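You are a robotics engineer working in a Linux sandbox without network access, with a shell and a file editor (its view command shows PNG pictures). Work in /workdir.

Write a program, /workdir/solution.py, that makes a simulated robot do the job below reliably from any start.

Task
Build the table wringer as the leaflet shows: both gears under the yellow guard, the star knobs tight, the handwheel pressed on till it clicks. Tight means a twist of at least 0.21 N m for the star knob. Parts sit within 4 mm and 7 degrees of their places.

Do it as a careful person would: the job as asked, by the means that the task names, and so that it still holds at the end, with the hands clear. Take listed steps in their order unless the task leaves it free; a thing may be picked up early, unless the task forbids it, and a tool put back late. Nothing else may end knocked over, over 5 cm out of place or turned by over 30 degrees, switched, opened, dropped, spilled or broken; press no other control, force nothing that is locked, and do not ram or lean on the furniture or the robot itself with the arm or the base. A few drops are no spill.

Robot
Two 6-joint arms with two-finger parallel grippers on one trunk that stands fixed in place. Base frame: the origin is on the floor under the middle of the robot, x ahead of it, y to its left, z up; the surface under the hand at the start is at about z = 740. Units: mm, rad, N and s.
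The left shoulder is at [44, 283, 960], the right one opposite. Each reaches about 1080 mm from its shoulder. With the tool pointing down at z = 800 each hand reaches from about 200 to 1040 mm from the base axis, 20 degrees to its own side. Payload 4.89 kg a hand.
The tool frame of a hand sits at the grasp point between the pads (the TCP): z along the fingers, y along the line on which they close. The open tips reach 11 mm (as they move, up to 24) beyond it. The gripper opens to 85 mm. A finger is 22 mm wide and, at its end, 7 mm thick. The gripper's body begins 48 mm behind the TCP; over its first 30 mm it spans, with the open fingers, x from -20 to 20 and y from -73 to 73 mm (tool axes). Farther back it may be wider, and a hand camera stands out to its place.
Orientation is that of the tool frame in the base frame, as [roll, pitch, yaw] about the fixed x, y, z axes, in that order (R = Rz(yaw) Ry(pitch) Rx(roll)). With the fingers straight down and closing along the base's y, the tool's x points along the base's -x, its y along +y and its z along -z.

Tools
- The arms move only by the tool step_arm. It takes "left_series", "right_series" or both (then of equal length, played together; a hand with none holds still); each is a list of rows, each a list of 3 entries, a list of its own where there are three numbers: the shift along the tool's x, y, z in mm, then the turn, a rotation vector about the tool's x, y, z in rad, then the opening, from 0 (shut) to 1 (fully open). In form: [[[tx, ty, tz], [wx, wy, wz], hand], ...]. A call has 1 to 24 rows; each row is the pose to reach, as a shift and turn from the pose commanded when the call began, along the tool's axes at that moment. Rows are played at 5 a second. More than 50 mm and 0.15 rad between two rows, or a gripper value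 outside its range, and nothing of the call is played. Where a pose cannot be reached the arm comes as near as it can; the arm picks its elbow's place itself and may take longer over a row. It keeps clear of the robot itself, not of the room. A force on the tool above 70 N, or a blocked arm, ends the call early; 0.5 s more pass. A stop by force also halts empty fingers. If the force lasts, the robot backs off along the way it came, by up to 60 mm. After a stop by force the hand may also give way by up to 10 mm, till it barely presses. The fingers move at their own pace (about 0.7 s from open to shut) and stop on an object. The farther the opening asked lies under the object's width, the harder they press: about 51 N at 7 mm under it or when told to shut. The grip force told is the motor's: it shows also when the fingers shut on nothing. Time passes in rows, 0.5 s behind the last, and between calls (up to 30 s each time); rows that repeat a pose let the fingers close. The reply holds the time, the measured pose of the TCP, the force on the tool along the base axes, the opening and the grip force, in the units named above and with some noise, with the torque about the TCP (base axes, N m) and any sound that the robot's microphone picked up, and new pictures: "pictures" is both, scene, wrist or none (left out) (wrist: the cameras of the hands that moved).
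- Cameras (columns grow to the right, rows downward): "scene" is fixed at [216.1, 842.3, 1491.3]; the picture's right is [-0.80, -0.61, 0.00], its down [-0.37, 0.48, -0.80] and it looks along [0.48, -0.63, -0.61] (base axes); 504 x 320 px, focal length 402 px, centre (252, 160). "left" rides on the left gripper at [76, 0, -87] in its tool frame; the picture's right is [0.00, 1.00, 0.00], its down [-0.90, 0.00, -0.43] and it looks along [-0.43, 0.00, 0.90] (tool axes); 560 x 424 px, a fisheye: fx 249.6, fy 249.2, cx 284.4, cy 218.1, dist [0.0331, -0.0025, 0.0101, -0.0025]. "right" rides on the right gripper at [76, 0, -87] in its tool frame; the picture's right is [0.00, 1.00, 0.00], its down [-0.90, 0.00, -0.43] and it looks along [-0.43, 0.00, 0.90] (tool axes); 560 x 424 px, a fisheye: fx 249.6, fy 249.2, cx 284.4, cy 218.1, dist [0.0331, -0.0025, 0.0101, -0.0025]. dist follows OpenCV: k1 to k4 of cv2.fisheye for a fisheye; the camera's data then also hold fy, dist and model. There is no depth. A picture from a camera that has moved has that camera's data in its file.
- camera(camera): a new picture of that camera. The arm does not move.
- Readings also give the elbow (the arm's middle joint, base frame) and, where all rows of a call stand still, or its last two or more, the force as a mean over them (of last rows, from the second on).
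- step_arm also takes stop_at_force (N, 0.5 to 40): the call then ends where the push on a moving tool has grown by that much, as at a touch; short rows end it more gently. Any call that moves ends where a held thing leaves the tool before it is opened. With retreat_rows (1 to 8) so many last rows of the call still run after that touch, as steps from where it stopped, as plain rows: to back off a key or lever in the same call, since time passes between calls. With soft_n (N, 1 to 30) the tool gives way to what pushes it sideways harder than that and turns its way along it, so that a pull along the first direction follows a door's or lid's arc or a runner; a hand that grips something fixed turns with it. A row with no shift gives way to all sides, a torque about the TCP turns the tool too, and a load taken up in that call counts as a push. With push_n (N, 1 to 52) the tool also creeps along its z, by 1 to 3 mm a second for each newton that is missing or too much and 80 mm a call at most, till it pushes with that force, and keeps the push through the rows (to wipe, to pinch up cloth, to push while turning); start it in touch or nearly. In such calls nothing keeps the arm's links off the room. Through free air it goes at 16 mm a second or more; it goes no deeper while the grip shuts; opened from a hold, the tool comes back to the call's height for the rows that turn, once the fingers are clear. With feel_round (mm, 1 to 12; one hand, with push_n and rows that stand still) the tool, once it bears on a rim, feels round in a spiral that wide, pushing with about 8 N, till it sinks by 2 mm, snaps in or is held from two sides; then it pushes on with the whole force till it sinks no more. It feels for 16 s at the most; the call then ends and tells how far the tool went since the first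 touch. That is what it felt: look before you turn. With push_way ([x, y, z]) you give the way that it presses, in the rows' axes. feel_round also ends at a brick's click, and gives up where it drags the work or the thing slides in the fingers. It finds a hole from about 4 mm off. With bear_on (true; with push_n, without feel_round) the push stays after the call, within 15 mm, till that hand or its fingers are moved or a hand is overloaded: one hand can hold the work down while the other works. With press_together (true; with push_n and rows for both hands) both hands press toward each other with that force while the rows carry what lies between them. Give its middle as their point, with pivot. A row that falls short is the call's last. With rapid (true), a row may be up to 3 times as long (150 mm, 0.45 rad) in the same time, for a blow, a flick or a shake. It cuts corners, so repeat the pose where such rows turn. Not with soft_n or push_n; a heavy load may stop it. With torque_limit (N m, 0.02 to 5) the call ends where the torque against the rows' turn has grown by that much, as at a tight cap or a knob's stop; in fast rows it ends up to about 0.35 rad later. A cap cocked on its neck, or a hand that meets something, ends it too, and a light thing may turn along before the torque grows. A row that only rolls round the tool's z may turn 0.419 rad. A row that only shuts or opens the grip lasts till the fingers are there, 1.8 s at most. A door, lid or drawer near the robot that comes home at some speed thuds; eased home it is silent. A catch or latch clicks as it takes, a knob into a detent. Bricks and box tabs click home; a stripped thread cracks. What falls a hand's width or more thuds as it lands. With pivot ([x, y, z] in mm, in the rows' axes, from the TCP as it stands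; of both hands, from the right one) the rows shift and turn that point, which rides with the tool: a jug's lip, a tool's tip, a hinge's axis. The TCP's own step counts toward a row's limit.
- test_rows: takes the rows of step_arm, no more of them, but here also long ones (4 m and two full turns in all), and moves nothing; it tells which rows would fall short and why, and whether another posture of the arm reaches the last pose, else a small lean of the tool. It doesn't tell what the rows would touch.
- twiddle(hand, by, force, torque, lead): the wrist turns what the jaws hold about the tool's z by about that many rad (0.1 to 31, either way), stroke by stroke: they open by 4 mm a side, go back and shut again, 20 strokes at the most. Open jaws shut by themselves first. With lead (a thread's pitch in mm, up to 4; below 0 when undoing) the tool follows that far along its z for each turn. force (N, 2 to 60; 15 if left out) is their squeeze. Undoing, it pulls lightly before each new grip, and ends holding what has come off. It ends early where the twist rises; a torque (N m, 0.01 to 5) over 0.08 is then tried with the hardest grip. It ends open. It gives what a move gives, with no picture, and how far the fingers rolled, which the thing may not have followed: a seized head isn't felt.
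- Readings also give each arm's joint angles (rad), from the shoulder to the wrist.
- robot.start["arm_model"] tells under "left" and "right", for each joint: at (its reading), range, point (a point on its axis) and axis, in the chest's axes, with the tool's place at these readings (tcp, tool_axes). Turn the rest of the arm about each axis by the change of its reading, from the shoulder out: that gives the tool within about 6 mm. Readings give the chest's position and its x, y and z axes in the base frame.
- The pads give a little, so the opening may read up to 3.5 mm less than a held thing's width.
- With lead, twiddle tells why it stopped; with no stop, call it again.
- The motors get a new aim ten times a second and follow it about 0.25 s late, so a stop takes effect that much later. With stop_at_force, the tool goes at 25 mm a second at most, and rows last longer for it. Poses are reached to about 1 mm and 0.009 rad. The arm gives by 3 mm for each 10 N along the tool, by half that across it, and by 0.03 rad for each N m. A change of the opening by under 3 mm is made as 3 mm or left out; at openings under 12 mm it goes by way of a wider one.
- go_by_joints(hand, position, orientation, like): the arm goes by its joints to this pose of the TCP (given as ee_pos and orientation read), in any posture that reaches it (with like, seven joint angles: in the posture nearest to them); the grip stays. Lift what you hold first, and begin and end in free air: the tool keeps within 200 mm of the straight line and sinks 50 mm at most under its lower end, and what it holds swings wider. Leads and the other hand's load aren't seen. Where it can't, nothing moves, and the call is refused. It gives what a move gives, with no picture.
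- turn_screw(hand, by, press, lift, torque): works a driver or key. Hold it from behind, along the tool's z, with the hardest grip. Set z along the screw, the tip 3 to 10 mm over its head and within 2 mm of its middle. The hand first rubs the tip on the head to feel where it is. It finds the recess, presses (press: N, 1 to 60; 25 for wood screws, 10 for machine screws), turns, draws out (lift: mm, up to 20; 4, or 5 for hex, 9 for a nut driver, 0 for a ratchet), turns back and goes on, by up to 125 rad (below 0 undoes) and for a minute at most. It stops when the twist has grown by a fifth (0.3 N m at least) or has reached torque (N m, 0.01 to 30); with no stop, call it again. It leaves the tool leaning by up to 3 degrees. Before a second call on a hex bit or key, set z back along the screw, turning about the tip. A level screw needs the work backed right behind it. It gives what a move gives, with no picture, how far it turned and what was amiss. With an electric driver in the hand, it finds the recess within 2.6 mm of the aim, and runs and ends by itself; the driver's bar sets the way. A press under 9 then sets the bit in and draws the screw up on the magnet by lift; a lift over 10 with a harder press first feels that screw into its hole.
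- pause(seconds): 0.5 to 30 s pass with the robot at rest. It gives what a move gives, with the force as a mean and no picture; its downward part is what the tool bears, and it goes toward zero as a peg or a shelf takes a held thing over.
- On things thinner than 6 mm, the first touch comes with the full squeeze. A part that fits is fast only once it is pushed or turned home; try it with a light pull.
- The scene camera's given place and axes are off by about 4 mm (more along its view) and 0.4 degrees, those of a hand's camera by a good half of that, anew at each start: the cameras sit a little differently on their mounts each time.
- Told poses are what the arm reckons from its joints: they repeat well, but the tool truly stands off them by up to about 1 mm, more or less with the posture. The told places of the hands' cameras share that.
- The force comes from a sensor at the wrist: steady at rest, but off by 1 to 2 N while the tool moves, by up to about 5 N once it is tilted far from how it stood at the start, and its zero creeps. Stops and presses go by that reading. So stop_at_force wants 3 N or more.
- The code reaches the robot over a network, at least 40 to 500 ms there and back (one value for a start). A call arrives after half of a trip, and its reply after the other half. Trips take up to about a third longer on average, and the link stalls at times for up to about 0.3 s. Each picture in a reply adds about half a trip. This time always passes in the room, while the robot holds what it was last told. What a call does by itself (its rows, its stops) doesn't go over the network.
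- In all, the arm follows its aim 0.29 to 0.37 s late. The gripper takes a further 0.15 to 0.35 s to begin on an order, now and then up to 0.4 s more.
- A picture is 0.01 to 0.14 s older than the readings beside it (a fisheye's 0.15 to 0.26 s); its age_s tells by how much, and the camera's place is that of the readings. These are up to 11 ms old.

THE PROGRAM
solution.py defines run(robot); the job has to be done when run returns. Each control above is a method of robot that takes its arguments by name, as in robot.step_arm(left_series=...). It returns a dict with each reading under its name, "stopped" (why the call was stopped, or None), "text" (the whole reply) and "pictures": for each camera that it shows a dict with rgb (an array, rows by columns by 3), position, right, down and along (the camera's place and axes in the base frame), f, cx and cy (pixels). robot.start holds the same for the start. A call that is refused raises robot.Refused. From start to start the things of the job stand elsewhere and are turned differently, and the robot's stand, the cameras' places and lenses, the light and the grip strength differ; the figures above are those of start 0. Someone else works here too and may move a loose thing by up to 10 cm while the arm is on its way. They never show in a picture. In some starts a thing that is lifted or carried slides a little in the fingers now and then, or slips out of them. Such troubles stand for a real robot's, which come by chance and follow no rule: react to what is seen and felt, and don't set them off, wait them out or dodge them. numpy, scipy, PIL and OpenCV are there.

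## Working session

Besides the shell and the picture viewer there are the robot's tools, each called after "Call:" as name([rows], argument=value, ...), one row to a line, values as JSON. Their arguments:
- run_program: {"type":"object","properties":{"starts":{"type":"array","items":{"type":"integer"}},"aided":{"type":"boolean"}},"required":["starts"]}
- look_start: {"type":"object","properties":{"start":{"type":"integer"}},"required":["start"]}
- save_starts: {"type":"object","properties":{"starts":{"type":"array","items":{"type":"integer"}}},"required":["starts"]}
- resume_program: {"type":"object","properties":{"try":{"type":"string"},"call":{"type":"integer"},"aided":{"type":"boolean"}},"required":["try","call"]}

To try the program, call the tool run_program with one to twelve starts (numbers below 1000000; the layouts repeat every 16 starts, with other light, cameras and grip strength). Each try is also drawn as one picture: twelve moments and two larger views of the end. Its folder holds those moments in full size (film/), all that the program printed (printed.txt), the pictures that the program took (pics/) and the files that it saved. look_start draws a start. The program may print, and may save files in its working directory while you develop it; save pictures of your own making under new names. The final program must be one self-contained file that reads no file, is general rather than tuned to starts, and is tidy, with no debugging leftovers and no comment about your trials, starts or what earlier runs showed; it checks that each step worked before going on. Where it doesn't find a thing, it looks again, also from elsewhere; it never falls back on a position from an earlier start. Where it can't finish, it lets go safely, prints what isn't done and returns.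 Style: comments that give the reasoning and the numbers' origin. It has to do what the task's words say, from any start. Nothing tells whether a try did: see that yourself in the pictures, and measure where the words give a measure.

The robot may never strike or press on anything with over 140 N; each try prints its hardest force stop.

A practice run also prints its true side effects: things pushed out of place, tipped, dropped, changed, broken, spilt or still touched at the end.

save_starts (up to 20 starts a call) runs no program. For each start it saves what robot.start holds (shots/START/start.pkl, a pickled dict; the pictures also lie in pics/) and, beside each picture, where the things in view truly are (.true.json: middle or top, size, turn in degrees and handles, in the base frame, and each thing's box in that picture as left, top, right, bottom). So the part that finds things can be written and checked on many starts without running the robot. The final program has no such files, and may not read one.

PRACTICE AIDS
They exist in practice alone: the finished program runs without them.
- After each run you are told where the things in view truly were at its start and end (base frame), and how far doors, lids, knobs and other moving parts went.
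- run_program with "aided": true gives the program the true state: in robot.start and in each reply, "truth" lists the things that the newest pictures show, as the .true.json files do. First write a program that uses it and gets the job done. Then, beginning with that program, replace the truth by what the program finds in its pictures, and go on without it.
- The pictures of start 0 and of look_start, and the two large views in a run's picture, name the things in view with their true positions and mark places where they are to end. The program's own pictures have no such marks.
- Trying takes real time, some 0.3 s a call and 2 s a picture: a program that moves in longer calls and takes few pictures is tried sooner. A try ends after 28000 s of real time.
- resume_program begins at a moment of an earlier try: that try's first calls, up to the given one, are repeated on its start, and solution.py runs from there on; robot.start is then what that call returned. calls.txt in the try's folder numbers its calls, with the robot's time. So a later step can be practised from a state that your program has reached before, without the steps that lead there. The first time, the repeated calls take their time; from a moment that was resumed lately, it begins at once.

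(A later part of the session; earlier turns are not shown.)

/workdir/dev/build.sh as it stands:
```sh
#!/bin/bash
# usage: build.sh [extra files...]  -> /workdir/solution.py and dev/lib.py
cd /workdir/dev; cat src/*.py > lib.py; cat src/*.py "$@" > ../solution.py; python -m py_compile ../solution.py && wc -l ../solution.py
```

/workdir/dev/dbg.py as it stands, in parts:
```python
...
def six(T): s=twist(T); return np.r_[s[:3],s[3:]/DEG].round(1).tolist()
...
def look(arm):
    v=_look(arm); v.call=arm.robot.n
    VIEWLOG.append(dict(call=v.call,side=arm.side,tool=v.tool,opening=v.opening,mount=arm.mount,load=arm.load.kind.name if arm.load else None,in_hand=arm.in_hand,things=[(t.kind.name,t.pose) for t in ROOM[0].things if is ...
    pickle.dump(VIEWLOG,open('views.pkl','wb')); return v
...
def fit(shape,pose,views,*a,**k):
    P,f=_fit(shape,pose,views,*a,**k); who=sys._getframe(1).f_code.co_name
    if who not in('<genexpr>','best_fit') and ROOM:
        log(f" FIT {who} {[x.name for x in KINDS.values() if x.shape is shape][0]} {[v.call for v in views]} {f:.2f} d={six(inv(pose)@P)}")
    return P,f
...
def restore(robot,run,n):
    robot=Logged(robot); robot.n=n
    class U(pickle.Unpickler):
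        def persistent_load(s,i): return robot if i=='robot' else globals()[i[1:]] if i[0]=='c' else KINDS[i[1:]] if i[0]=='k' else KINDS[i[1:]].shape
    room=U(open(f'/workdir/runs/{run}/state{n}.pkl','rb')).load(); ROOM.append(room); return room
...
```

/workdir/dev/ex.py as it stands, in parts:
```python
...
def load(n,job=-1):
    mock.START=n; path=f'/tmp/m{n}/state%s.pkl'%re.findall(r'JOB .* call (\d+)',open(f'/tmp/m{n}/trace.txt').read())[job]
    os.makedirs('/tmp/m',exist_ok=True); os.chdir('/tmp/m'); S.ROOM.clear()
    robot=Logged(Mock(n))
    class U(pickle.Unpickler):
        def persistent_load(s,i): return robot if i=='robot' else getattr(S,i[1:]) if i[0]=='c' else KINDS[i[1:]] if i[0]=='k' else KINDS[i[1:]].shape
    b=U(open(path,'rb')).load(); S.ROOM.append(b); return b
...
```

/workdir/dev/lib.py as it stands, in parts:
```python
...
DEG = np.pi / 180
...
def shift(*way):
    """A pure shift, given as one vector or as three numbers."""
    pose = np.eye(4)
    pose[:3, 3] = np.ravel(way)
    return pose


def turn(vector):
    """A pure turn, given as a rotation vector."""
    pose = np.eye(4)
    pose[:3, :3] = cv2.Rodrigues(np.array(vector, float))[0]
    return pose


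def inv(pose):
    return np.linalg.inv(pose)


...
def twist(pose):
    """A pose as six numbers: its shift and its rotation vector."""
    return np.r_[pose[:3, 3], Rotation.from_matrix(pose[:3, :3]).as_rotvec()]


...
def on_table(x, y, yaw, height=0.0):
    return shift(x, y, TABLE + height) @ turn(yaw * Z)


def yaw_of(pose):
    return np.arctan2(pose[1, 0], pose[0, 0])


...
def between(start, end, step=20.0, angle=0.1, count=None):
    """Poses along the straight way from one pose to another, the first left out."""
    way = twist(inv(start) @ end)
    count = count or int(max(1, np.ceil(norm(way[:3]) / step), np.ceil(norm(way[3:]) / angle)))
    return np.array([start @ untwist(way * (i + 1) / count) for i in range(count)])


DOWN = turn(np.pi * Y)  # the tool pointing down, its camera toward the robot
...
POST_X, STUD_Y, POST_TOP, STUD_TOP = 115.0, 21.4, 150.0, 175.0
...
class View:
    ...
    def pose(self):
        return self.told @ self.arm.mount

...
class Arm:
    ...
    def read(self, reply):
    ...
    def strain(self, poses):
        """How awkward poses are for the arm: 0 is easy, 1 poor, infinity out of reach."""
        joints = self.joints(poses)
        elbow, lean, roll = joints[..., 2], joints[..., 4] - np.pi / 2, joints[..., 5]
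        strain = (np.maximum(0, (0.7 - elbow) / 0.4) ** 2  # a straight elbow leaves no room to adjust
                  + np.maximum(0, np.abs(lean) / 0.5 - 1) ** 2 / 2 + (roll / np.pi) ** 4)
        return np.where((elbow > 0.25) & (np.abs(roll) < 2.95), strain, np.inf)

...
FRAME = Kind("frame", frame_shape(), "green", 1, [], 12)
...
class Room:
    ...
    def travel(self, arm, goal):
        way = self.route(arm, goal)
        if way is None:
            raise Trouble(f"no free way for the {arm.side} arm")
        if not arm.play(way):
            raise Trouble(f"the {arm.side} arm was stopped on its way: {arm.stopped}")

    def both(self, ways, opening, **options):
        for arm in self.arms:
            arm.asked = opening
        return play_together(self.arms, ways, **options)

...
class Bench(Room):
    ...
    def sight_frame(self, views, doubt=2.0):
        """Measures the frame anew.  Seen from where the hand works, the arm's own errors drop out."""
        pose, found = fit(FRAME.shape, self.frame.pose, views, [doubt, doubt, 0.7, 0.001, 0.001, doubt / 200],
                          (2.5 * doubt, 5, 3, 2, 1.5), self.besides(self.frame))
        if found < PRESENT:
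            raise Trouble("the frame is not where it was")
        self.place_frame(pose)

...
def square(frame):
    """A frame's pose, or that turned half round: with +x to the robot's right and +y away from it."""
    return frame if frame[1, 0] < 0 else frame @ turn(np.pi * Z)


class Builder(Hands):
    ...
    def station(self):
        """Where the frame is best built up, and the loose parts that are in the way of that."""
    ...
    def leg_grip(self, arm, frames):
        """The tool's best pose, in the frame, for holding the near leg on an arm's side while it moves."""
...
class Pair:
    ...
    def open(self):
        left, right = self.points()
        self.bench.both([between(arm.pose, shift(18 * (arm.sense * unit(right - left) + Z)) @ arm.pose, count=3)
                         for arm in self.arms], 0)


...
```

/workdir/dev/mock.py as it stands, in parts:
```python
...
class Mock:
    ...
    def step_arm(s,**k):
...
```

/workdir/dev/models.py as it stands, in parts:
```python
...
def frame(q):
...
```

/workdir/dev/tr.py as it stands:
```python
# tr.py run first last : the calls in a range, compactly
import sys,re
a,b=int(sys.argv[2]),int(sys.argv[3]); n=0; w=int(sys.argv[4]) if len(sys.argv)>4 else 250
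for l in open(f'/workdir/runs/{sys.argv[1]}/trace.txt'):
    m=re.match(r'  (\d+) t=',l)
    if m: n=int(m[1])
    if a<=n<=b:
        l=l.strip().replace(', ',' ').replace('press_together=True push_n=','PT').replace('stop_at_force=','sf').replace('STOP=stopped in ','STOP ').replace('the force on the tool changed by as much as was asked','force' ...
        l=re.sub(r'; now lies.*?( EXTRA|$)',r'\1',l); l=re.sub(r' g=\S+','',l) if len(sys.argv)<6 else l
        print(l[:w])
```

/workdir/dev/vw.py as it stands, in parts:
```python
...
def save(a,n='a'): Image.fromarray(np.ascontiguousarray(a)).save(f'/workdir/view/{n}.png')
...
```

```bash
cd /workdir/dev; cat ed.py; cat > x1.py <<'EOF'
def run(robot):
    b=restore(robot,'025_start2',37)
    goal,_=b.station()
    frames = np.vstack([[b.frame.pose], between(b.frame.pose, goal, 30)])
    holds = [b.leg_grip(arm, frames) for arm in b.arms]
    print([six(h) for h in holds])
    for arm, hold in zip(b.arms, holds):
        arm.asked = 35
        b.travel(arm, b.frame.pose @ hold @ shift(-50 * Z))
    b.sight_frame([arm.look() for arm in b.arms], 3)
    start=b.frame.pose
    b.both([between(arm.pose, start @ hold, count=4) for arm, hold in zip(b.arms, holds)],35, stop_at_force=12)
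    b.both([[arm.pose] for arm in b.arms], 0)
    way=between(start, goal, count=12)
    def rep(P):
        for arm,h in zip(b.arms,holds): print(arm.side,'err',six(inv(P@h)@arm.pose),arm.force,arm.moment,arm.opening)
        b.frame.pose=P; V=[arm.look() for arm in b.arms]; robot.camera(camera='scene')
        Q,f=fit(FRAME.shape,P,V,[10,10,.1,.001,.001,.1],(14,10,7,5,3,2)); print('frame',six(inv(P)@Q),f)
    rep(start); last=start
    for k in range(3):
        series={arm.side+'_series':[[six_[:3].tolist(),six_[3:].tolist(),0.] for six_ in (twist(inv(last@h)@P@h) for P in way[4*k:4*k+4])] for arm,h in zip(b.arms,holds)}
        r=b.robot.step_arm(**series); [a.read(r) for a in b.arms]; last=way[4*k+3]; print(r['text'][:200] if r['stopped'] else ''); rep(last)
    b.both([[arm.pose] for arm in b.arms], 35); rep(last)
EOF
./build.sh dbg.py x1.py
```

```text
def sub(p,a,b):
    p='/workdir/dev/'+p; s=open(p).read(); assert s.count(a)>=1,(p,a); open(p,'w').write(s.replace(a,b))
def cut(p,a,b,new):
    p='/workdir/dev/'+p; s=open(p).read(); i=s.index(a); j=s.index(b,i); open(p,'w').write(s[:i]+new+s[j:])
BASE,SHAPES,HAND,VIEW,ARM,PARTS,SEARCH,ROOM,BENCH,HANDS,BUILD=['src/'+n+'.py' for n in '10_base 20_shapes 30_hand 40_view 50_arm 60_parts 65_search 70_room 75_bench 80_handling 85_build'.split()]
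1965 ../solution.py
```

Call:
resume_program(try="025_start2", call=37, aided=true)

```text
start 2: the program ran to its end; ended at 92 s after 25 calls; force stops 0; side effects: tw frame is still touched; picture: runs/026_start2/film.png
truly, at the start (base frame, mm): wringer frame middle [860.0, -75.0, 827.0], turned 85.0 degrees; drip pan middle [969.0, 273.0, 748.0], turned 159.0 degrees; bronze bearing block middle [775.0, 238.0, 750.0], turned 34.0 degrees; black pressure block middle [810.0, -477.0, 754.0], turned -162.0 degrees; red spring middle [648.0, 188.0, 750.0], turned -172.0 degrees; bronze bearing block middle [1042.0, 161.0, 750.0], turned -121.0 degrees; black pressure block middle [749.0, -344.0, 754.0], turned -146.0 degrees; red spring middle [725.0, 234.0, 750.0], turned -38.0 degrees; cream roller middle [717.0, -6.0, 766.0], turned 5.0 degrees; blue roller middle [652.0, 1.0, 766.0], turned 5.0 degrees; feed board middle [896.0, -314.0, 756.0], turned -3.0 degrees; feed board middle [892.0, -404.0, 756.0], turned -3.0 degrees; yellow gear guard middle [712.0, 309.0, 784.0], turned 24.0 degrees; top bar middle [935.0, 474.0, 746.0], turned 0.0 degrees; star knob middle [800.0, 310.0, 749.0], turned 77.0 degrees; star knob middle [655.0, 384.0, 749.0], turned -43.0 degrees
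truly, at the end (base frame, mm): wringer frame middle [846.0, 18.0, 827.0], turned 80.0 degrees; drip pan middle [969.0, 273.0, 748.0], turned 159.0 degrees; bronze bearing block middle [775.0, 238.0, 750.0], turned 34.0 degrees; black pressure block middle [810.0, -477.0, 754.0], turned -162.0 degrees; red spring middle [648.0, 188.0, 750.0], turned -172.0 degrees; bronze bearing block middle [1042.0, 161.0, 750.0], turned -121.0 degrees; black pressure block middle [749.0, -344.0, 754.0], turned -146.0 degrees; red spring middle [725.0, 234.0, 750.0], turned -38.0 degrees; cream roller middle [716.0, -6.0, 766.0], turned 5.0 degrees; blue roller middle [651.0, 2.0, 766.0], turned 5.0 degrees; feed board middle [896.0, -314.0, 756.0], turned -3.0 degrees; feed board middle [892.0, -404.0, 756.0], turned -3.0 degrees; yellow gear guard middle [712.0, 309.0, 784.0], turned 24.0 degrees; top bar middle [935.0, 474.0, 746.0], turned 0.0 degrees; star knob middle [800.0, 310.0, 749.0], turned 77.0 degrees; star knob middle [655.0, 384.0, 749.0], turned -43.0 degrees
[[81.1, 65.9, 69.6, 139.6, 97.8, -18.4], [-81.1, 65.9, 69.6, 95.9, 137.0, -12.6]]
left err [0.1, 0.7, -0.1, -0.2, -0.3, -0.2] [-0.2  2.   0.5] [-0.29  0.05 -0.05] 14.1
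right err [-0.1, -0.1, -0.1, 0.3, -0.0, -0.1] [ 0.8 -2.2  0.4] [0.06 0.03 0.06] 14.1
frame [0.3, -0.5, 0.0, 0.0, 0.0, -0.2] 0.4820668407525457

left err [-1.5, -1.3, 3.4, 0.1, -0.5, -0.2] [ 5.9 -5.7 -1.8] [-0.24 -0.22  0.14] 13.6
right err [5.0, -1.8, 2.8, 0.3, 0.9, 0.4] [-8.9 -8.7 -0.3] [-0.12  0.16 -0.14] 14.1
frame [-8.3, 0.6, -0.0, -0.0, 0.0, -4.0] 0.49249255448959456

left err [-1.5, -1.2, 3.1, 0.1, -0.3, 0.1] [ 8.2 -6.5 -0.3] [-0.16 -0.14 -0.09] 13.6
right err [5.9, -0.7, 4.4, 0.3, 1.1, 0.2] [-11.3  -9.3  -6.4] [-0.07  0.29  0.03] 14.1
frame [-3.5, 0.2, -0.0, 0.0, -0.0, -1.6] 0.16857031022442492

left err [-1.6, -2.0, 3.9, 0.2, -0.3, 0.3] [ 6.  -7.2 -0.8] [-0.37  0.01 -0.19] 13.6
right err [5.7, -0.7, 5.2, -0.3, 1.0, -0.3] [-12.4  -9.1   0.1] [0.1  0.24 0.23] 13.6
frame [0.1, -0.7, 0.0, 0.0, 0.0, 0.5] 0.16196371077620356
left err [-1.2, -1.6, 3.5, 0.2, -0.4, 0.3] [0.5 0.8 0.1] [-0.12  0.08 -0.02] 35.2
right err [6.5, 0.5, 5.3, -0.1, 0.9, -0.1] [-3.   1.4 -0.3] [-0.01 -0.01 -0.14] 34.7
frame [0.5, 3.3, 0.0, 0.0, -0.0, 0.3] 0.1593709977880887
```

```bash
cd /workdir/dev; ls ../runs/026_start2/pics | tail -22 | tr '\n' ' '; python - <<'EOF'
from PIL import Image
import glob,numpy as np,cv2
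fs=sorted(glob.glob('/workdir/runs/026_start2/pics/*.png'),key=lambda f:int(f.split('/')[-1].split('_')[0]))[-15:]
def ld(f):
    a=np.array(Image.open(f).convert('RGB')); a=(255*(a/255.)**.7).astype(np.uint8)
    if 'scene' in f: return cv2.resize(a[40:252,130:410],(560,424))
    return cv2.resize(a[::-1,::-1][40:252,140:420],(560,424))
rows=[np.hstack([ld(f) for f in fs[i:i+3]]) for i in (0,3,9)]
Image.fromarray(np.vstack(rows)).save('/workdir/view/a.png')
EOF
```

```text
062_right.json 062_right.png 063_scene.json 063_scene.png 065_left.json 065_left.png 066_right.json 066_right.png 067_scene.json 067_scene.png 069_left.json 069_left.png 070_right.json 070_right.png 071_scene.json 071_scene.png 073_left.json 073_left.png 074_right.json 074_right.png 075_scene.json 075_scene.png 
```

View /workdir/view/a.png

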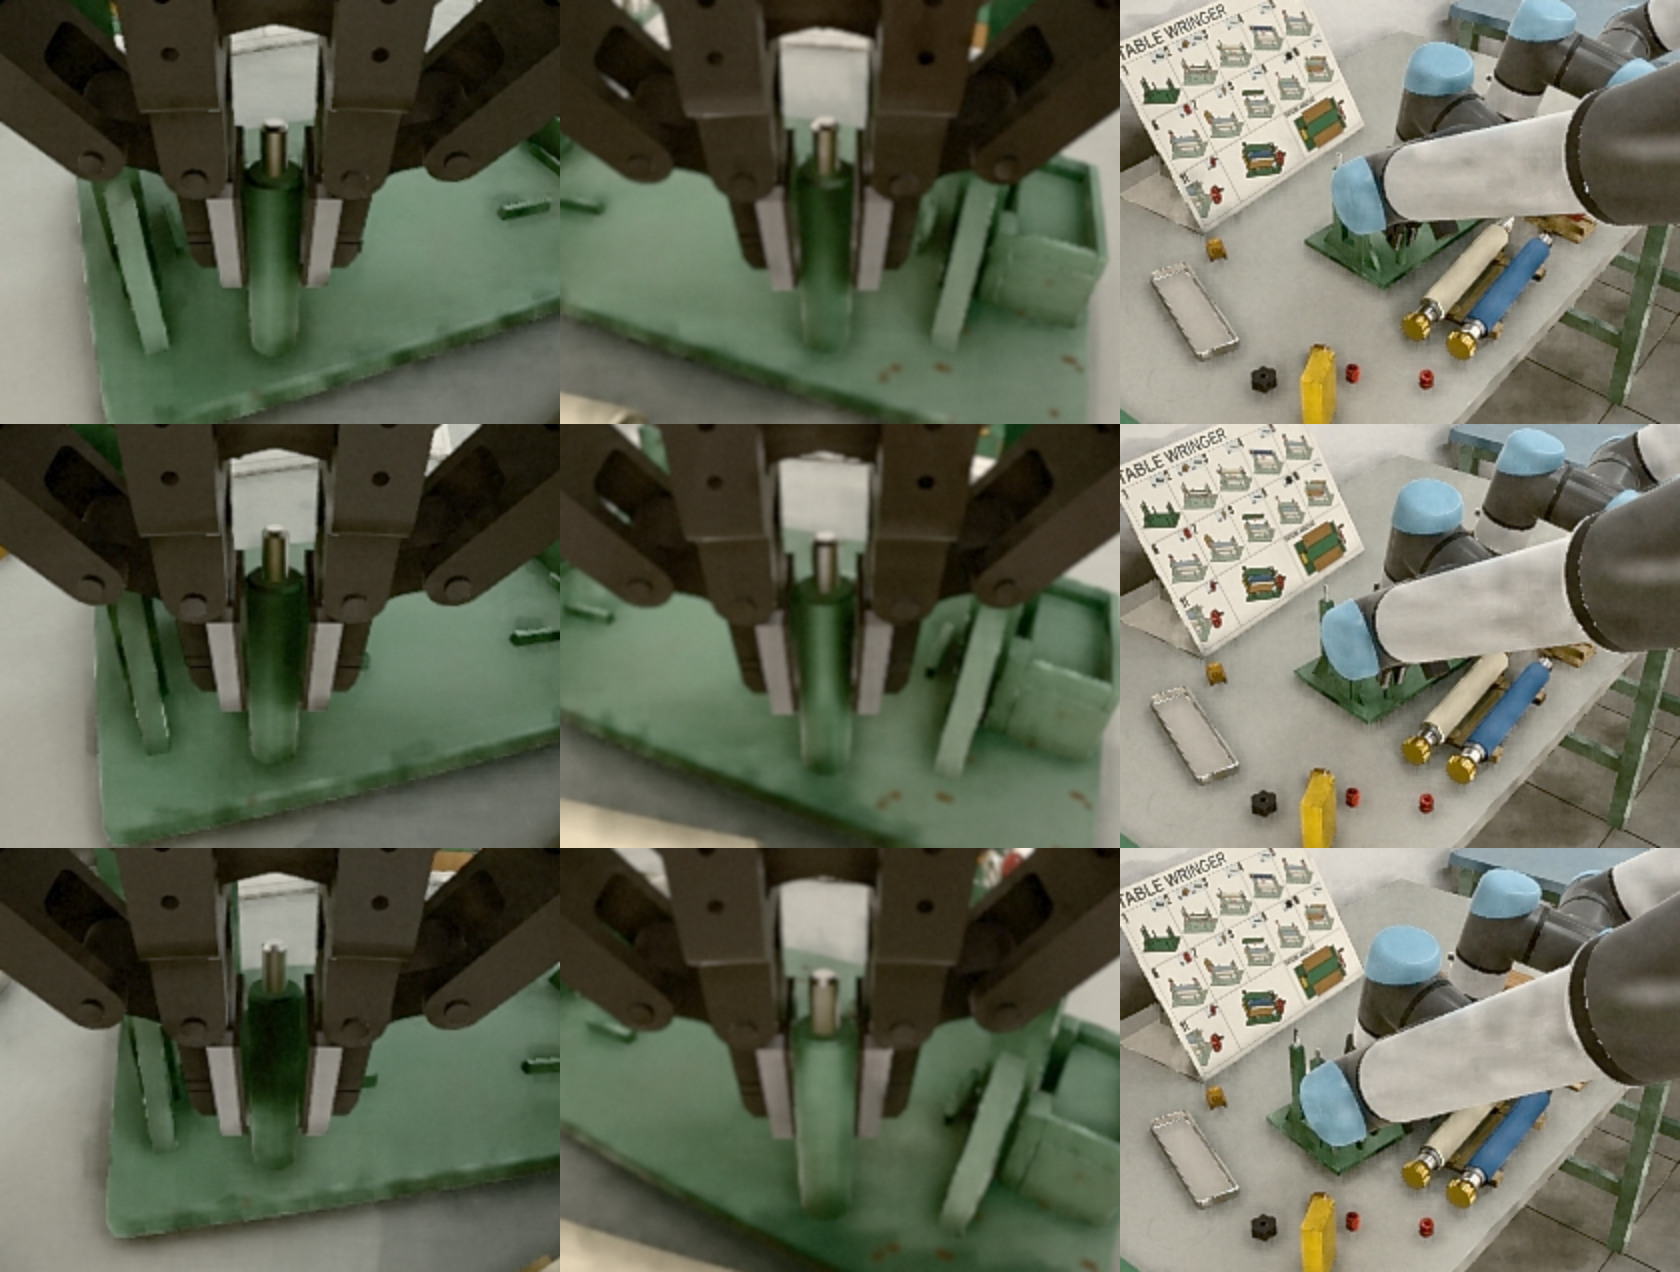

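```bash
cd /workdir/dev; cat > x1.py <<'EOF'
def run(robot):
    b=restore(robot,'025_start2',37)
    goal,_=b.station()
    b.frame.pose=on_table(*b.frame.pose[:2,3],yaw_of(b.frame.pose))
    up=inv(b.frame.pose) @ square(b.frame.pose)
    holds=[up@turn((1+arm.sense)*np.pi/2*Z)@shift(-POST_X,0,90)@turn(-45*DEG*Y)@DOWN@shift(-8*Z) for arm in b.arms]
    print([six(h) for h in holds],[arm.strain(b.frame.pose@h) for arm,h in zip(b.arms,holds)])
    for arm, hold in zip(b.arms, holds):
        arm.asked = 75
        b.travel(arm, b.frame.pose @ hold @ shift(-60 * Z))
    b.sight_frame([arm.look() for arm in b.arms], 3)
    start=b.frame.pose
    b.both([between(arm.pose, start @ hold, count=4) for arm, hold in zip(b.arms, holds)],75, stop_at_force=12)
    b.both([[arm.pose] for arm in b.arms], 40)
    def rep(P):
        for arm,h in zip(b.arms,holds): print(arm.side,'err',six(inv(P@h)@arm.pose),arm.force,arm.moment,arm.opening)
        b.frame.pose=P; V=[arm.look() for arm in b.arms]; robot.camera(camera='scene')
        Q,f=max((fit(FRAME.shape,P@shift(x,0,0),V,[10,10,.1,.001,.001,.1],(14,10,7,5,3,2)) for x in(-10,0,10)),key=lambda r:r[1]); print('frame',six(inv(P)@Q),f)
    rep(start); last=start
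    for g in goal,shift(60,0,0)@goal@turn(-8*DEG*Z),goal:
        way=between(last,g,10,.03)
        series={arm.side+'_series':[[six_[:3].tolist(),six_[3:].tolist(),0.] for six_ in (twist(inv(last@h)@P@h) for P in way)] for arm,h in zip(b.arms,holds)}
        r=b.robot.step_arm(**series); [a.read(r) for a in b.arms]; last=g; print(r['text'][:200] if r['stopped'] else ''); rep(last)
    b.both([[arm.pose] for arm in b.arms], 75); rep(last)
EOF
./build.sh dbg.py x1.py
```

```text
1966 ../solution.py
```

Call:
resume_program(try="025_start2", call=37, aided=true)

```text
start 2: the program ran to its end; ended at 94 s after 25 calls; force stops 0; side effects: none; picture: runs/027_start2/film.png
truly, at the start (base frame, mm): wringer frame middle [860.0, -75.0, 827.0], turned 85.0 degrees; drip pan middle [969.0, 273.0, 748.0], turned 159.0 degrees; bronze bearing block middle [775.0, 238.0, 750.0], turned 34.0 degrees; black pressure block middle [810.0, -477.0, 754.0], turned -162.0 degrees; red spring middle [648.0, 188.0, 750.0], turned -172.0 degrees; bronze bearing block middle [1042.0, 161.0, 750.0], turned -121.0 degrees; black pressure block middle [749.0, -344.0, 754.0], turned -146.0 degrees; red spring middle [725.0, 234.0, 750.0], turned -38.0 degrees; cream roller middle [717.0, -6.0, 766.0], turned 5.0 degrees; blue roller middle [652.0, 1.0, 766.0], turned 5.0 degrees; feed board middle [896.0, -314.0, 756.0], turned -3.0 degrees; feed board middle [892.0, -404.0, 756.0], turned -3.0 degrees; yellow gear guard middle [712.0, 309.0, 784.0], turned 24.0 degrees; top bar middle [935.0, 474.0, 746.0], turned 0.0 degrees; star knob middle [800.0, 310.0, 749.0], turned 77.0 degrees; star knob middle [655.0, 384.0, 749.0], turned -43.0 degrees
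truly, at the end (base frame, mm): wringer frame middle [849.0, 26.0, 827.0], turned 90.0 degrees; drip pan middle [969.0, 273.0, 748.0], turned 159.0 degrees; bronze bearing block middle [775.0, 238.0, 750.0], turned 34.0 degrees; red spring middle [648.0, 188.0, 750.0], turned -172.0 degrees; bronze bearing block middle [1042.0, 161.0, 750.0], turned -121.0 degrees; red spring middle [725.0, 234.0, 750.0], turned -38.0 degrees; cream roller middle [717.0, -6.0, 766.0], turned 5.0 degrees; blue roller middle [652.0, 1.0, 766.0], turned 5.0 degrees; feed board middle [896.0, -314.0, 756.0], turned -3.0 degrees; feed board middle [892.0, -404.0, 756.0], turned -3.0 degrees; yellow gear guard middle [712.0, 309.0, 784.0], turned 24.0 degrees; top bar middle [935.0, 474.0, 746.0], turned 0.0 degrees; star knob middle [800.0, 310.0, 749.0], turned 77.0 degrees; star knob middle [655.0, 384.0, 749.0], turned -43.0 degrees; red handwheel middle [683.0, -230.0, 793.0], turned 176.0 degrees; roller rest middle [685.0, -7.0, 747.0], turned -85.0 degrees
[[120.7, -0.0, 95.7, -166.3, 0.0, 68.9], [-120.7, 0.0, 95.7, 0.0, 135.0, -0.0]] [array(0.23), array(0.22)]
left err [-0.5, -0.0, -0.0, -0.0, -0.1, -0.1] [-7.4  3.2  5.4] [ 0.17  0.04 -0.62] 57.9
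right err [0.5, -0.2, -1.2, 0.0, -0.1, 0.0] [-1.7 -6.6  1.8] [ 0.14 -0.03  0.78] 57.9
frame [-0.3, -0.0, -0.0, -0.0, 0.0, -0.0] 0.5734711175416489

left err [4.9, 0.2, 4.0, 0.0, 0.7, -0.1] [-1.   2.7 -7.7] [ 0.56 -0.29 -0.14] 57.9
right err [7.2, 1.0, 1.1, 0.1, -0.8, 0.0] [ -2.5 -12.6 -13.4] [ 0.64 -0.21  0.08] 57.9
frame [-12.6, 0.8, -0.3, -0.0, -0.0, -0.4] 0.5747416376172203

left err [5.3, -0.1, 3.7, 0.2, 0.6, 0.1] [  0.    3.8 -10. ] [ 0.66 -0.01 -0.04] 57.9
right err [5.8, 1.7, 2.9, 0.1, -0.7, 0.2] [-9.9 -5.7 -9.7] [-0.32 -0.63 -0.21] 57.9
frame [-10.6, 1.3, -0.2, -0.0, -0.0, -0.4] 0.5474435557446949

left err [4.6, -0.2, 3.8, -0.4, 0.5, -0.3] [-1.1  3.  -8.2] [ 0.29 -0.26  0.09] 57.9
right err [5.8, -0.2, 3.6, 0.3, -0.2, 0.1] [  4.6  -4.2 -17.4] [ 0.2  -0.43 -0.06] 57.9
frame [-9.5, 0.0, -0.2, -0.0, -0.0, -0.1] 0.5728327529348576
left err [-0.8, -0.7, -0.1, -0.4, 0.0, -0.0] [-1.4  0.2  1.8] [ 0.08 -0.16  0.17] 75.5
right err [-0.2, 0.5, -1.3, 0.3, -0.3, 0.1] [-0.1 -0.5  0.4] [ 0.01 -0.02 -0.02] 75.2
frame [-9.6, 0.7, -0.2, -0.0, 0.0, -0.2] 0.5960403888406062
```

```bash
cd /workdir/dev; python tr.py 027_start2 36 70 260; python - <<'EOF'
import json,glob
for f in sorted(glob.glob('/workdir/shots/*/pics/*scene.true.json'))[:20]:
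    j=json.load(open(f)); j=j if isinstance(j,list) else j.get('things',j)
    print(f.split('/')[3],[ (t['centre'],t.get('yaw')) for t in j if 'frame' in t['name']])
EOF
```

```text
38 t=72.2 travel<run l6 p=[876.2 103.4 877.5] f=[-1.2 -0.1 2.3] o=75.2
39 t=75.7 travel<run r14 p=[845.6 -221.0 876.0] f=[-1.4 -1.4 0.2] o=75.2
FIT sight_frame frame [40 41] 0.63 d=[0.3 -0.5 -0.8 -0.0 -0.0 0.2]
42 t=79.4 run<<module> l4 r4 sf12 p=[872.5 60.2 835.4] f=[-0.8 -0.3 2.6] o=75.2 p=[850.1 -180.4 835.2] f=[-0.4 -2.0 0.3] o=75.2
43 t=80.9 run<<module> l1 r1 p=[872.2 60.4 835.3] f=[-7.4 3.2 5.4] o=57.9 p=[851.0 -180.9 835.3] f=[-1.7 -6.6 1.8] o=57.9
46 t=85.0 run<<module> l12 r12 p=[850.2 171.3 829.4] f=[-1.0 2.7 -7.7] o=57.9 p=[849.0 -75.0 829.8] f=[-2.5 -12.6 -13.4] o=57.9
49 t=87.9 run<<module> l6 r6 p=[926.8 170.6 829.3] f=[0.0 3.8 -10.0] o=57.9 p=[891.2 -71.3 829.5] f=[-9.9 -5.7 -9.7] o=57.9
52 t=91.0 run<<module> l7 r7 p=[849.8 171.2 829.7] f=[-1.1 3.0 -8.2] o=57.9 p=[850.2 -72.2 829.0] f=[4.6 -4.2 -17.4] o=57.9
55 t=93.2 run<<module> l1 r1 p=[849.3 170.1 836.3] f=[-1.4 0.2 1.8] o=75.5 p=[849.5 -71.4 836.7] f=[-0.1 -0.5 0.4] o=75.2
0 [([876.0, 39.0, 827.0], -100.0)]
1 [([947.0, 87.0, 827.0], -84.0)]
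10 [([879.0, -77.0, 827.0], -78.0)]
11 [([907.0, 82.0, 827.0], -104.0)]
12 [([889.0, -110.0, 827.0], -83.0)]
13 [([851.0, -24.0, 827.0], -87.0)]
14 [([868.0, -65.0, 827.0], 98.0)]
15 [([848.0, 12.0, 827.0], -91.0)]
2 [([860.0, -75.0, 827.0], 85.0)]
3 [([923.0, 6.0, 827.0], -107.0)]
4 [([895.0, 31.0, 827.0], -99.0)]
5 [([989.0, -66.0, 827.0], -99.0)]
6 [([928.0, 6.0, 827.0], -77.0)]
7 [([867.0, -55.0, 827.0], 87.0)]
8 [([960.0, -125.0, 827.0], -85.0)]
9 [([855.0, -107.0, 827.0], -94.0)]
```

```bash
cd /workdir/dev; python tr.py 025_start13 412 446 230 | cut -c1-230; echo; grep -n "^JOB\|TROUBLE" ../runs/025_start2/trace.txt | tail -14
```

```text
413 t=951.7 travel<take r11 p=[922.7 -294.5 836.2] f=[-1.0 -0.1 0.6] o=69.7
FIT take feed board [414] 0.99 d=[0.3 -0.7 -0.3 -0.0 0.0 0.1]
415 t=953.6 take<take r3 p=[929.8 -295.3 796.9] f=[-1.0 -0.2 0.7] o=69.7
416 t=955.4 take<take r2 sf10 p=[934.7 -294.3 772.0] f=[-1.3 0.1 0.7] o=69.7
417 t=957.7 grip<take r1 p=[934.7 -294.4 772.2] f=[-1.3 0.0 0.5] o=58.1
418 t=959.1 take<take r3 p=[934.4 -294.5 812.0] f=[-1.4 -0.2 -1.3] o=58.1
419 t=967.3 travel<set_down r20 p=[664.9 -23.1 911.3] f=[-1.5 0.3 -0.4] o=58.1
420 t=968.9 travel<set_down r4 p=[663.5 -8.0 814.1] f=[-1.2 -0.3 0.2] o=58.1
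FIT sight_load feed board [421] 0.93 d=[-0.8 -0.1 -0.2 -0.0 -0.1 0.0]
422 t=970.6 lower<set_down r2 p=[663.1 -6.2 786.9] f=[-0.1 0.1 0.0] o=58.1
423 t=972.5 lower<set_down r4 sf5 p=[663.6 -7.3 774.5] f=[-0.2 -0.2 1.3] o=58.1 STOP row 4 (right hand): force
424 t=973.9 grip<let_go r1 p=[663.5 -7.4 774.5] f=[-0.7 0.2 0.5] o=69.9
425 t=975.6 let_go<set_down r4 p=[664.0 -18.0 839.0] f=[-0.8 0.8 0.1] o=69.9
426 t=979.6 travel<fit_board r15 p=[670.2 -145.5 793.9] f=[0.3 1.5 0.3] o=0.0
427 t=982.9 travel<fit_board l12 p=[671.3 134.3 792.2] f=[0.7 1.1 1.1] o=0.0
FIT fit_board feed board [428 429] 0.89 d=[-0.4 -0.1 0.5 -0.0 -0.0 0.2]
430 t=985.2 close<fit_board l3 r3 p=[671.5 118.8 775.6] f=[0.7 1.2 1.1] o=0.0 p=[671.9 -129.3 773.7] f=[0.6 0.0 0.5] o=0.0
431 t=986.5 close<fit_board l2 r2 PT12 p=[671.8 112.9 774.9] f=[0.8 1.2 1.2] o=0.0 p=[671.4 -122.5 774.0] f=[-0.2 -0.5 0.0] o=0.0
432 t=987.7 close<fit_board l2 r2 PT12 p=[672.2 110.6 775.3] f=[0.5 12.5 0.8] o=0.0 p=[672.0 -121.7 774.3] f=[-0.6 -11.0 -0.2] o=0.0
433 t=990.4 move<carry l9 r9 PT12 p=[671.1 110.5 966.3] f=[0.7 12.3 0.3] o=0.0 p=[671.6 -121.7 965.6] f=[0.2 -11.5 -0.2] o=0.0
FIT sight feed board [434] 0.83 d=[1.3 0.8 0.2 0.5 0.1 0.5]
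FIT sight feed board [435] 0.97 d=[1.5 0.4 0.3 1.0 0.8 0.8]
436 t=994.1 move<carry l10 r10 PT12 p=[904.4 105.6 965.1] f=[1.3 12.4 0.3] o=0.0 p=[886.3 -125.8 967.4] f=[-1.0 -11.1 -1.2] o=0.0
FIT sight feed board [437] 0.81 d=[1.2 -0.2 -0.9 0.2 0.1 -0.0]
FIT sight feed board [438] 0.90 d=[0.1 -0.4 -0.4 0.2 0.1 0.3]
439 t=996.9 move<carry l5 r5 PT12 p=[904.5 106.2 866.6] f=[1.4 12.8 1.0] o=0.0 p=[887.0 -125.6 868.1] f=[-0.7 -11.5 -0.1] o=0.0
FIT sight feed board [440] 0.66 d=[0.1 -0.2 0.1 -0.8 0.0 -0.0]
FIT sight feed board [441] 1.00 d=[-0.0 0.2 0.3 -0.4 0.2 -0.1]
FIT sight_frame frame [440] 0.71 d=[0.0 0.7 -0.7 0.1 -0.0 0.0]
FIT sight_frame frame [441] 0.60 d=[0.2 0.4 -0.3 0.0 0.0 -0.4]
442 t=999.3 move<thread l2 r2 PT12 p=[902.3 106.0 849.9] f=[1.8 12.7 0.8] o=0.0 p=[885.1 -125.3 851.4] f=[-0.5 -11.6 0.4] o=0.0
TROUBLE the feed board fell from between the hands
443 t=1000.7 open<fit_board l3 r3 p=[902.7 119.3 867.6] f=[0.6 0.6 0.9] o=0.0 p=[882.8 -138.1 868.6] f=[-0.3 0.5 0.1] o=0.0
444 t=1004.7 travel<park l15 p=[519.7 499.3 1042.4] f=[0.5 -0.8 0.5] o=0.0
445 t=1008.4 travel<park r14 p=[519.7 -498.8 1042.0] f=[-0.9 0.1 -0.2] o=0.0
446 t=1011.1 travel<views_from l8 p=[830.8 479.1 1028.4] f=[-0.1 -0.4 0.9] o=85.3

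216:JOB 8 black block call 182 t 426.6 cpu 53
237:JOB 9 spring call 198 t 455.9 cpu 54
256:JOB 10 spring call 212 t 481.2 cpu 59
276:JOB 11 guard call 227 t 505.3 cpu 62
297:JOB 12 top bar call 243 t 538.1 cpu 63
318:JOB 13 star knob call 259 t 567.6 cpu 64
384:JOB 14 star knob call 320 t 713.4 cpu 67
455:JOB 15 far feed board call 386 t 864.9 cpu 69
497:JOB 16 near feed board call 425 t 928.9 cpu 74
522:TROUBLE the feed board fell from between the hands
532:TROUBLE no grip brings a feed board to its place
539:TROUBLE no grip brings a feed board to its place
546:TROUBLE no grip brings a feed board to its place
553:TROUBLE no grip brings a feed board to its place
```

```bash
cd /workdir/dev; python tr.py 025_start2 396 448 230 | cut -c1-230; python vw.py 025_start13 428,429,434,435,440,441 1.1 o >/dev/null
```

```text
397 t=889.7 lower<set_down r2 p=[683.8 -10.6 787.0] f=[-0.2 -0.1 0.7] o=57.9
398 t=891.4 lower<set_down r4 sf5 p=[683.7 -10.9 772.9] f=[-0.2 0.4 1.2] o=57.9 STOP row 4 (right hand): force
399 t=892.7 grip<let_go r1 p=[683.2 -11.4 773.1] f=[-0.4 0.4 1.0] o=69.6
400 t=894.2 let_go<set_down r4 p=[679.1 -22.1 837.1] f=[0.1 -0.2 -0.2] o=69.6
401 t=898.2 travel<fit_board r15 p=[642.5 -139.7 793.6] f=[-0.1 -0.7 0.8] o=0.0
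402 t=901.9 travel<fit_board l14 p=[738.0 125.9 787.1] f=[-0.8 -0.2 3.1] o=0.0
FIT fit_board feed board [403 404] 0.89 d=[0.9 -0.7 0.2 -0.0 -0.0 -0.1]
405 t=903.6 close<fit_board l3 r3 p=[732.5 110.3 768.9] f=[-1.0 -0.3 3.0] o=0.0 p=[645.9 -125.7 773.7] f=[0.2 -1.2 0.4] o=0.0
406 t=904.7 close<fit_board l2 r2 PT12 p=[731.2 104.4 768.6] f=[0.5 1.6 2.9] o=0.0 p=[648.0 -119.7 773.8] f=[-0.2 -2.0 -0.3] o=0.0
407 t=905.8 close<fit_board l2 r2 PT12 p=[730.5 103.6 769.3] f=[2.9 8.9 2.2] o=0.0 p=[648.1 -118.5 773.8] f=[-3.4 -10.4 0.9] o=0.0
408 t=908.3 move<carry l9 r9 PT12 p=[730.0 103.2 959.0] f=[3.6 10.5 1.4] o=0.0 p=[648.8 -118.8 966.0] f=[-3.7 -12.2 -0.7] o=0.0
FIT sight feed board [409] 0.98 d=[-1.0 0.4 -0.5 -0.0 -0.8 -0.2]
FIT sight feed board [410] 0.87 d=[1.3 0.7 1.1 0.6 1.0 0.3]
411 t=911.6 move<carry l11 r11 PT12 p=[940.6 127.9 958.9] f=[0.4 5.6 2.5] o=0.0 p=[891.4 -105.5 966.9] f=[-1.7 -6.4 -0.1] o=0.0
FIT sight feed board [412] 0.97 d=[0.9 0.7 0.9 1.3 -0.3 0.3]
FIT sight feed board [413] 0.85 d=[-0.9 1.0 -2.2 0.5 -1.1 -0.3]
414 t=913.6 move<carry l5 r5 PT12 p=[940.9 127.8 862.0] f=[1.4 11.0 2.2] o=0.0 p=[892.0 -104.3 865.6] f=[-1.7 -12.0 -0.2] o=0.0
FIT sight feed board [415] 0.97 d=[-0.4 0.0 -0.7 0.4 0.2 -0.2]
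FIT sight feed board [416] 0.00 d=[-0.0 0.0 0.0 -0.0 -0.0 0.0]
FIT sight_frame frame [415] 0.73 d=[-0.5 -0.8 1.2 0.0 0.0 0.1]
FIT sight_frame frame [416] 0.64 d=[0.2 -0.1 0.2 0.0 0.0 -0.3]
417 t=915.3 move<thread l2 r2 PT12 p=[938.4 126.8 845.4] f=[1.6 11.0 2.4] o=0.0 p=[890.2 -105.4 850.0] f=[-2.1 -11.9 -0.4] o=0.0
418 t=916.4 move<thread l2 r2 PT12 p=[938.4 127.2 845.5] f=[1.9 11.7 2.4] o=0.0 p=[890.3 -105.0 849.1] f=[-2.7 -12.3 -0.3] o=0.0
419 t=918.2 move<thread l4 r4 PT12 p=[939.3 126.7 838.0] f=[1.6 10.4 2.7] o=0.0 p=[890.9 -105.5 842.1] f=[0.0 -11.7 0.3] o=0.0
420 t=919.7 move<thread l4 r4 PT12 p=[939.5 126.4 829.5] f=[2.6 10.6 3.3] o=0.0 p=[889.9 -105.6 834.8] f=[3.7 -13.5 1.8] o=0.0
421 t=921.0 open<fit_board l3 r3 p=[941.1 139.1 846.0] f=[-1.0 0.1 2.3] o=0.0 p=[884.6 -118.2 851.9] f=[-0.2 -0.5 -0.5] o=0.0
FIT check_seat feed board [422 423] 0.92 d=[0.9 -1.0 0.0 0.1 0.2 -0.1]
TRUTH feed board [-0.27  0.62  0.43] tilt 0
424 t=925.0 travel<park l15 p=[521.4 502.7 1038.9] f=[0.8 0.6 0.8] o=0.0
425 t=928.9 travel<park r15 p=[519.6 -500.8 1038.2] f=[-0.1 0.8 -0.2] o=0.0
JOB 16 near feed board call 425 t 928.9 cpu 74
MOVE feed board right cost 3.1 from [895.5 -316.1 750.8 0.0 0.0 -2.9] to [684.2 -7.2 753.5 -0.0 0.0 70.2] leans 20 20 skew 0
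426 t=933.8 travel<take r12 p=[866.7 -315.4 830.5] f=[0.1 -0.6 0.5] o=68.8
FIT take feed board [427] 0.97 d=[0.9 1.1 -0.1 -0.0 0.0 0.0]
428 t=935.1 take<take r2 p=[881.0 -315.0 796.2] f=[0.0 -0.3 0.5] o=68.8
429 t=936.8 take<take r2 sf10 p=[890.1 -314.6 772.0] f=[-0.4 -0.2 0.2] o=68.8
430 t=939.8 grip<take r1 p=[890.0 -314.8 772.1] f=[-0.3 -0.1 0.3] o=57.9
431 t=940.9 take<take r2 p=[891.2 -314.3 811.2] f=[-0.4 0.1 -1.2] o=57.9
432 t=948.4 travel<set_down r20 p=[681.9 -20.3 839.5] f=[-0.2 -0.4 0.1] o=57.9
433 t=949.3 travel<set_down r1 p=[681.7 -12.8 815.1] f=[-0.1 -0.8 -0.7] o=57.9
FIT sight_load feed board [434] 0.83 d=[-0.2 0.1 -0.6 0.1 -0.1 -0.3]
435 t=950.6 lower<set_down r2 p=[682.6 -14.0 787.4] f=[0.0 -0.6 -0.3] o=57.9
436 t=952.5 lower<set_down r4 sf5 p=[682.4 -12.7 774.2] f=[-0.1 -1.1 1.2] o=57.9 STOP row 4 (right hand): force
437 t=954.0 grip<let_go r1 p=[682.4 -12.7 774.2] f=[-0.4 -0.9 0.5] o=69.6
438 t=955.5 let_go<set_down r4 p=[674.9 -33.5 835.2] f=[0.0 0.1 -0.1] o=69.6
439 t=959.7 travel<fit_board r16 p=[628.9 -136.0 794.5] f=[0.3 -0.8 -0.4] o=0.0
440 t=963.0 travel<fit_board l13 p=[722.9 126.4 793.0] f=[-0.3 -0.6 1.8] o=0.0
FIT fit_board feed board [441 442] 0.84 d=[0.1 -1.0 -0.0 -0.0 -0.1 0.3]
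443 t=964.7 close<fit_board l3 r3 p=[717.7 113.2 774.3] f=[-0.8 -1.1 1.5] o=0.0 p=[635.0 -120.6 774.3] f=[-0.4 -1.2 0.4] o=0.0
444 t=965.8 close<fit_board l2 r2 PT12 p=[715.8 107.4 774.7] f=[0.7 1.3 1.5] o=0.0 p=[637.1 -114.6 774.8] f=[-0.3 -3.1 0.6] o=0.0
445 t=966.9 close<fit_board l2 r2 PT12 p=[715.9 106.9 775.0] f=[3.1 7.2 1.6] o=0.0 p=[637.8 -113.5 774.6] f=[-3.0 -9.6 0.4] o=0.0
446 t=968.6 move<carry l5 r5 PT12 p=[715.8 106.3 870.3] f=[3.0 10.0 1.5] o=0.0 p=[638.3 -113.4 870.2] f=[-3.8 -11.9 -1.1] o=0.0
FIT sight feed board [447] 0.92 d=[-1.6 -0.7 -1.0 -0.7 -0.5 -0.6]
FIT sight feed board [448] 0.81 d=[1.5 0.0 0.9 -0.0 1.2 0.1]
```

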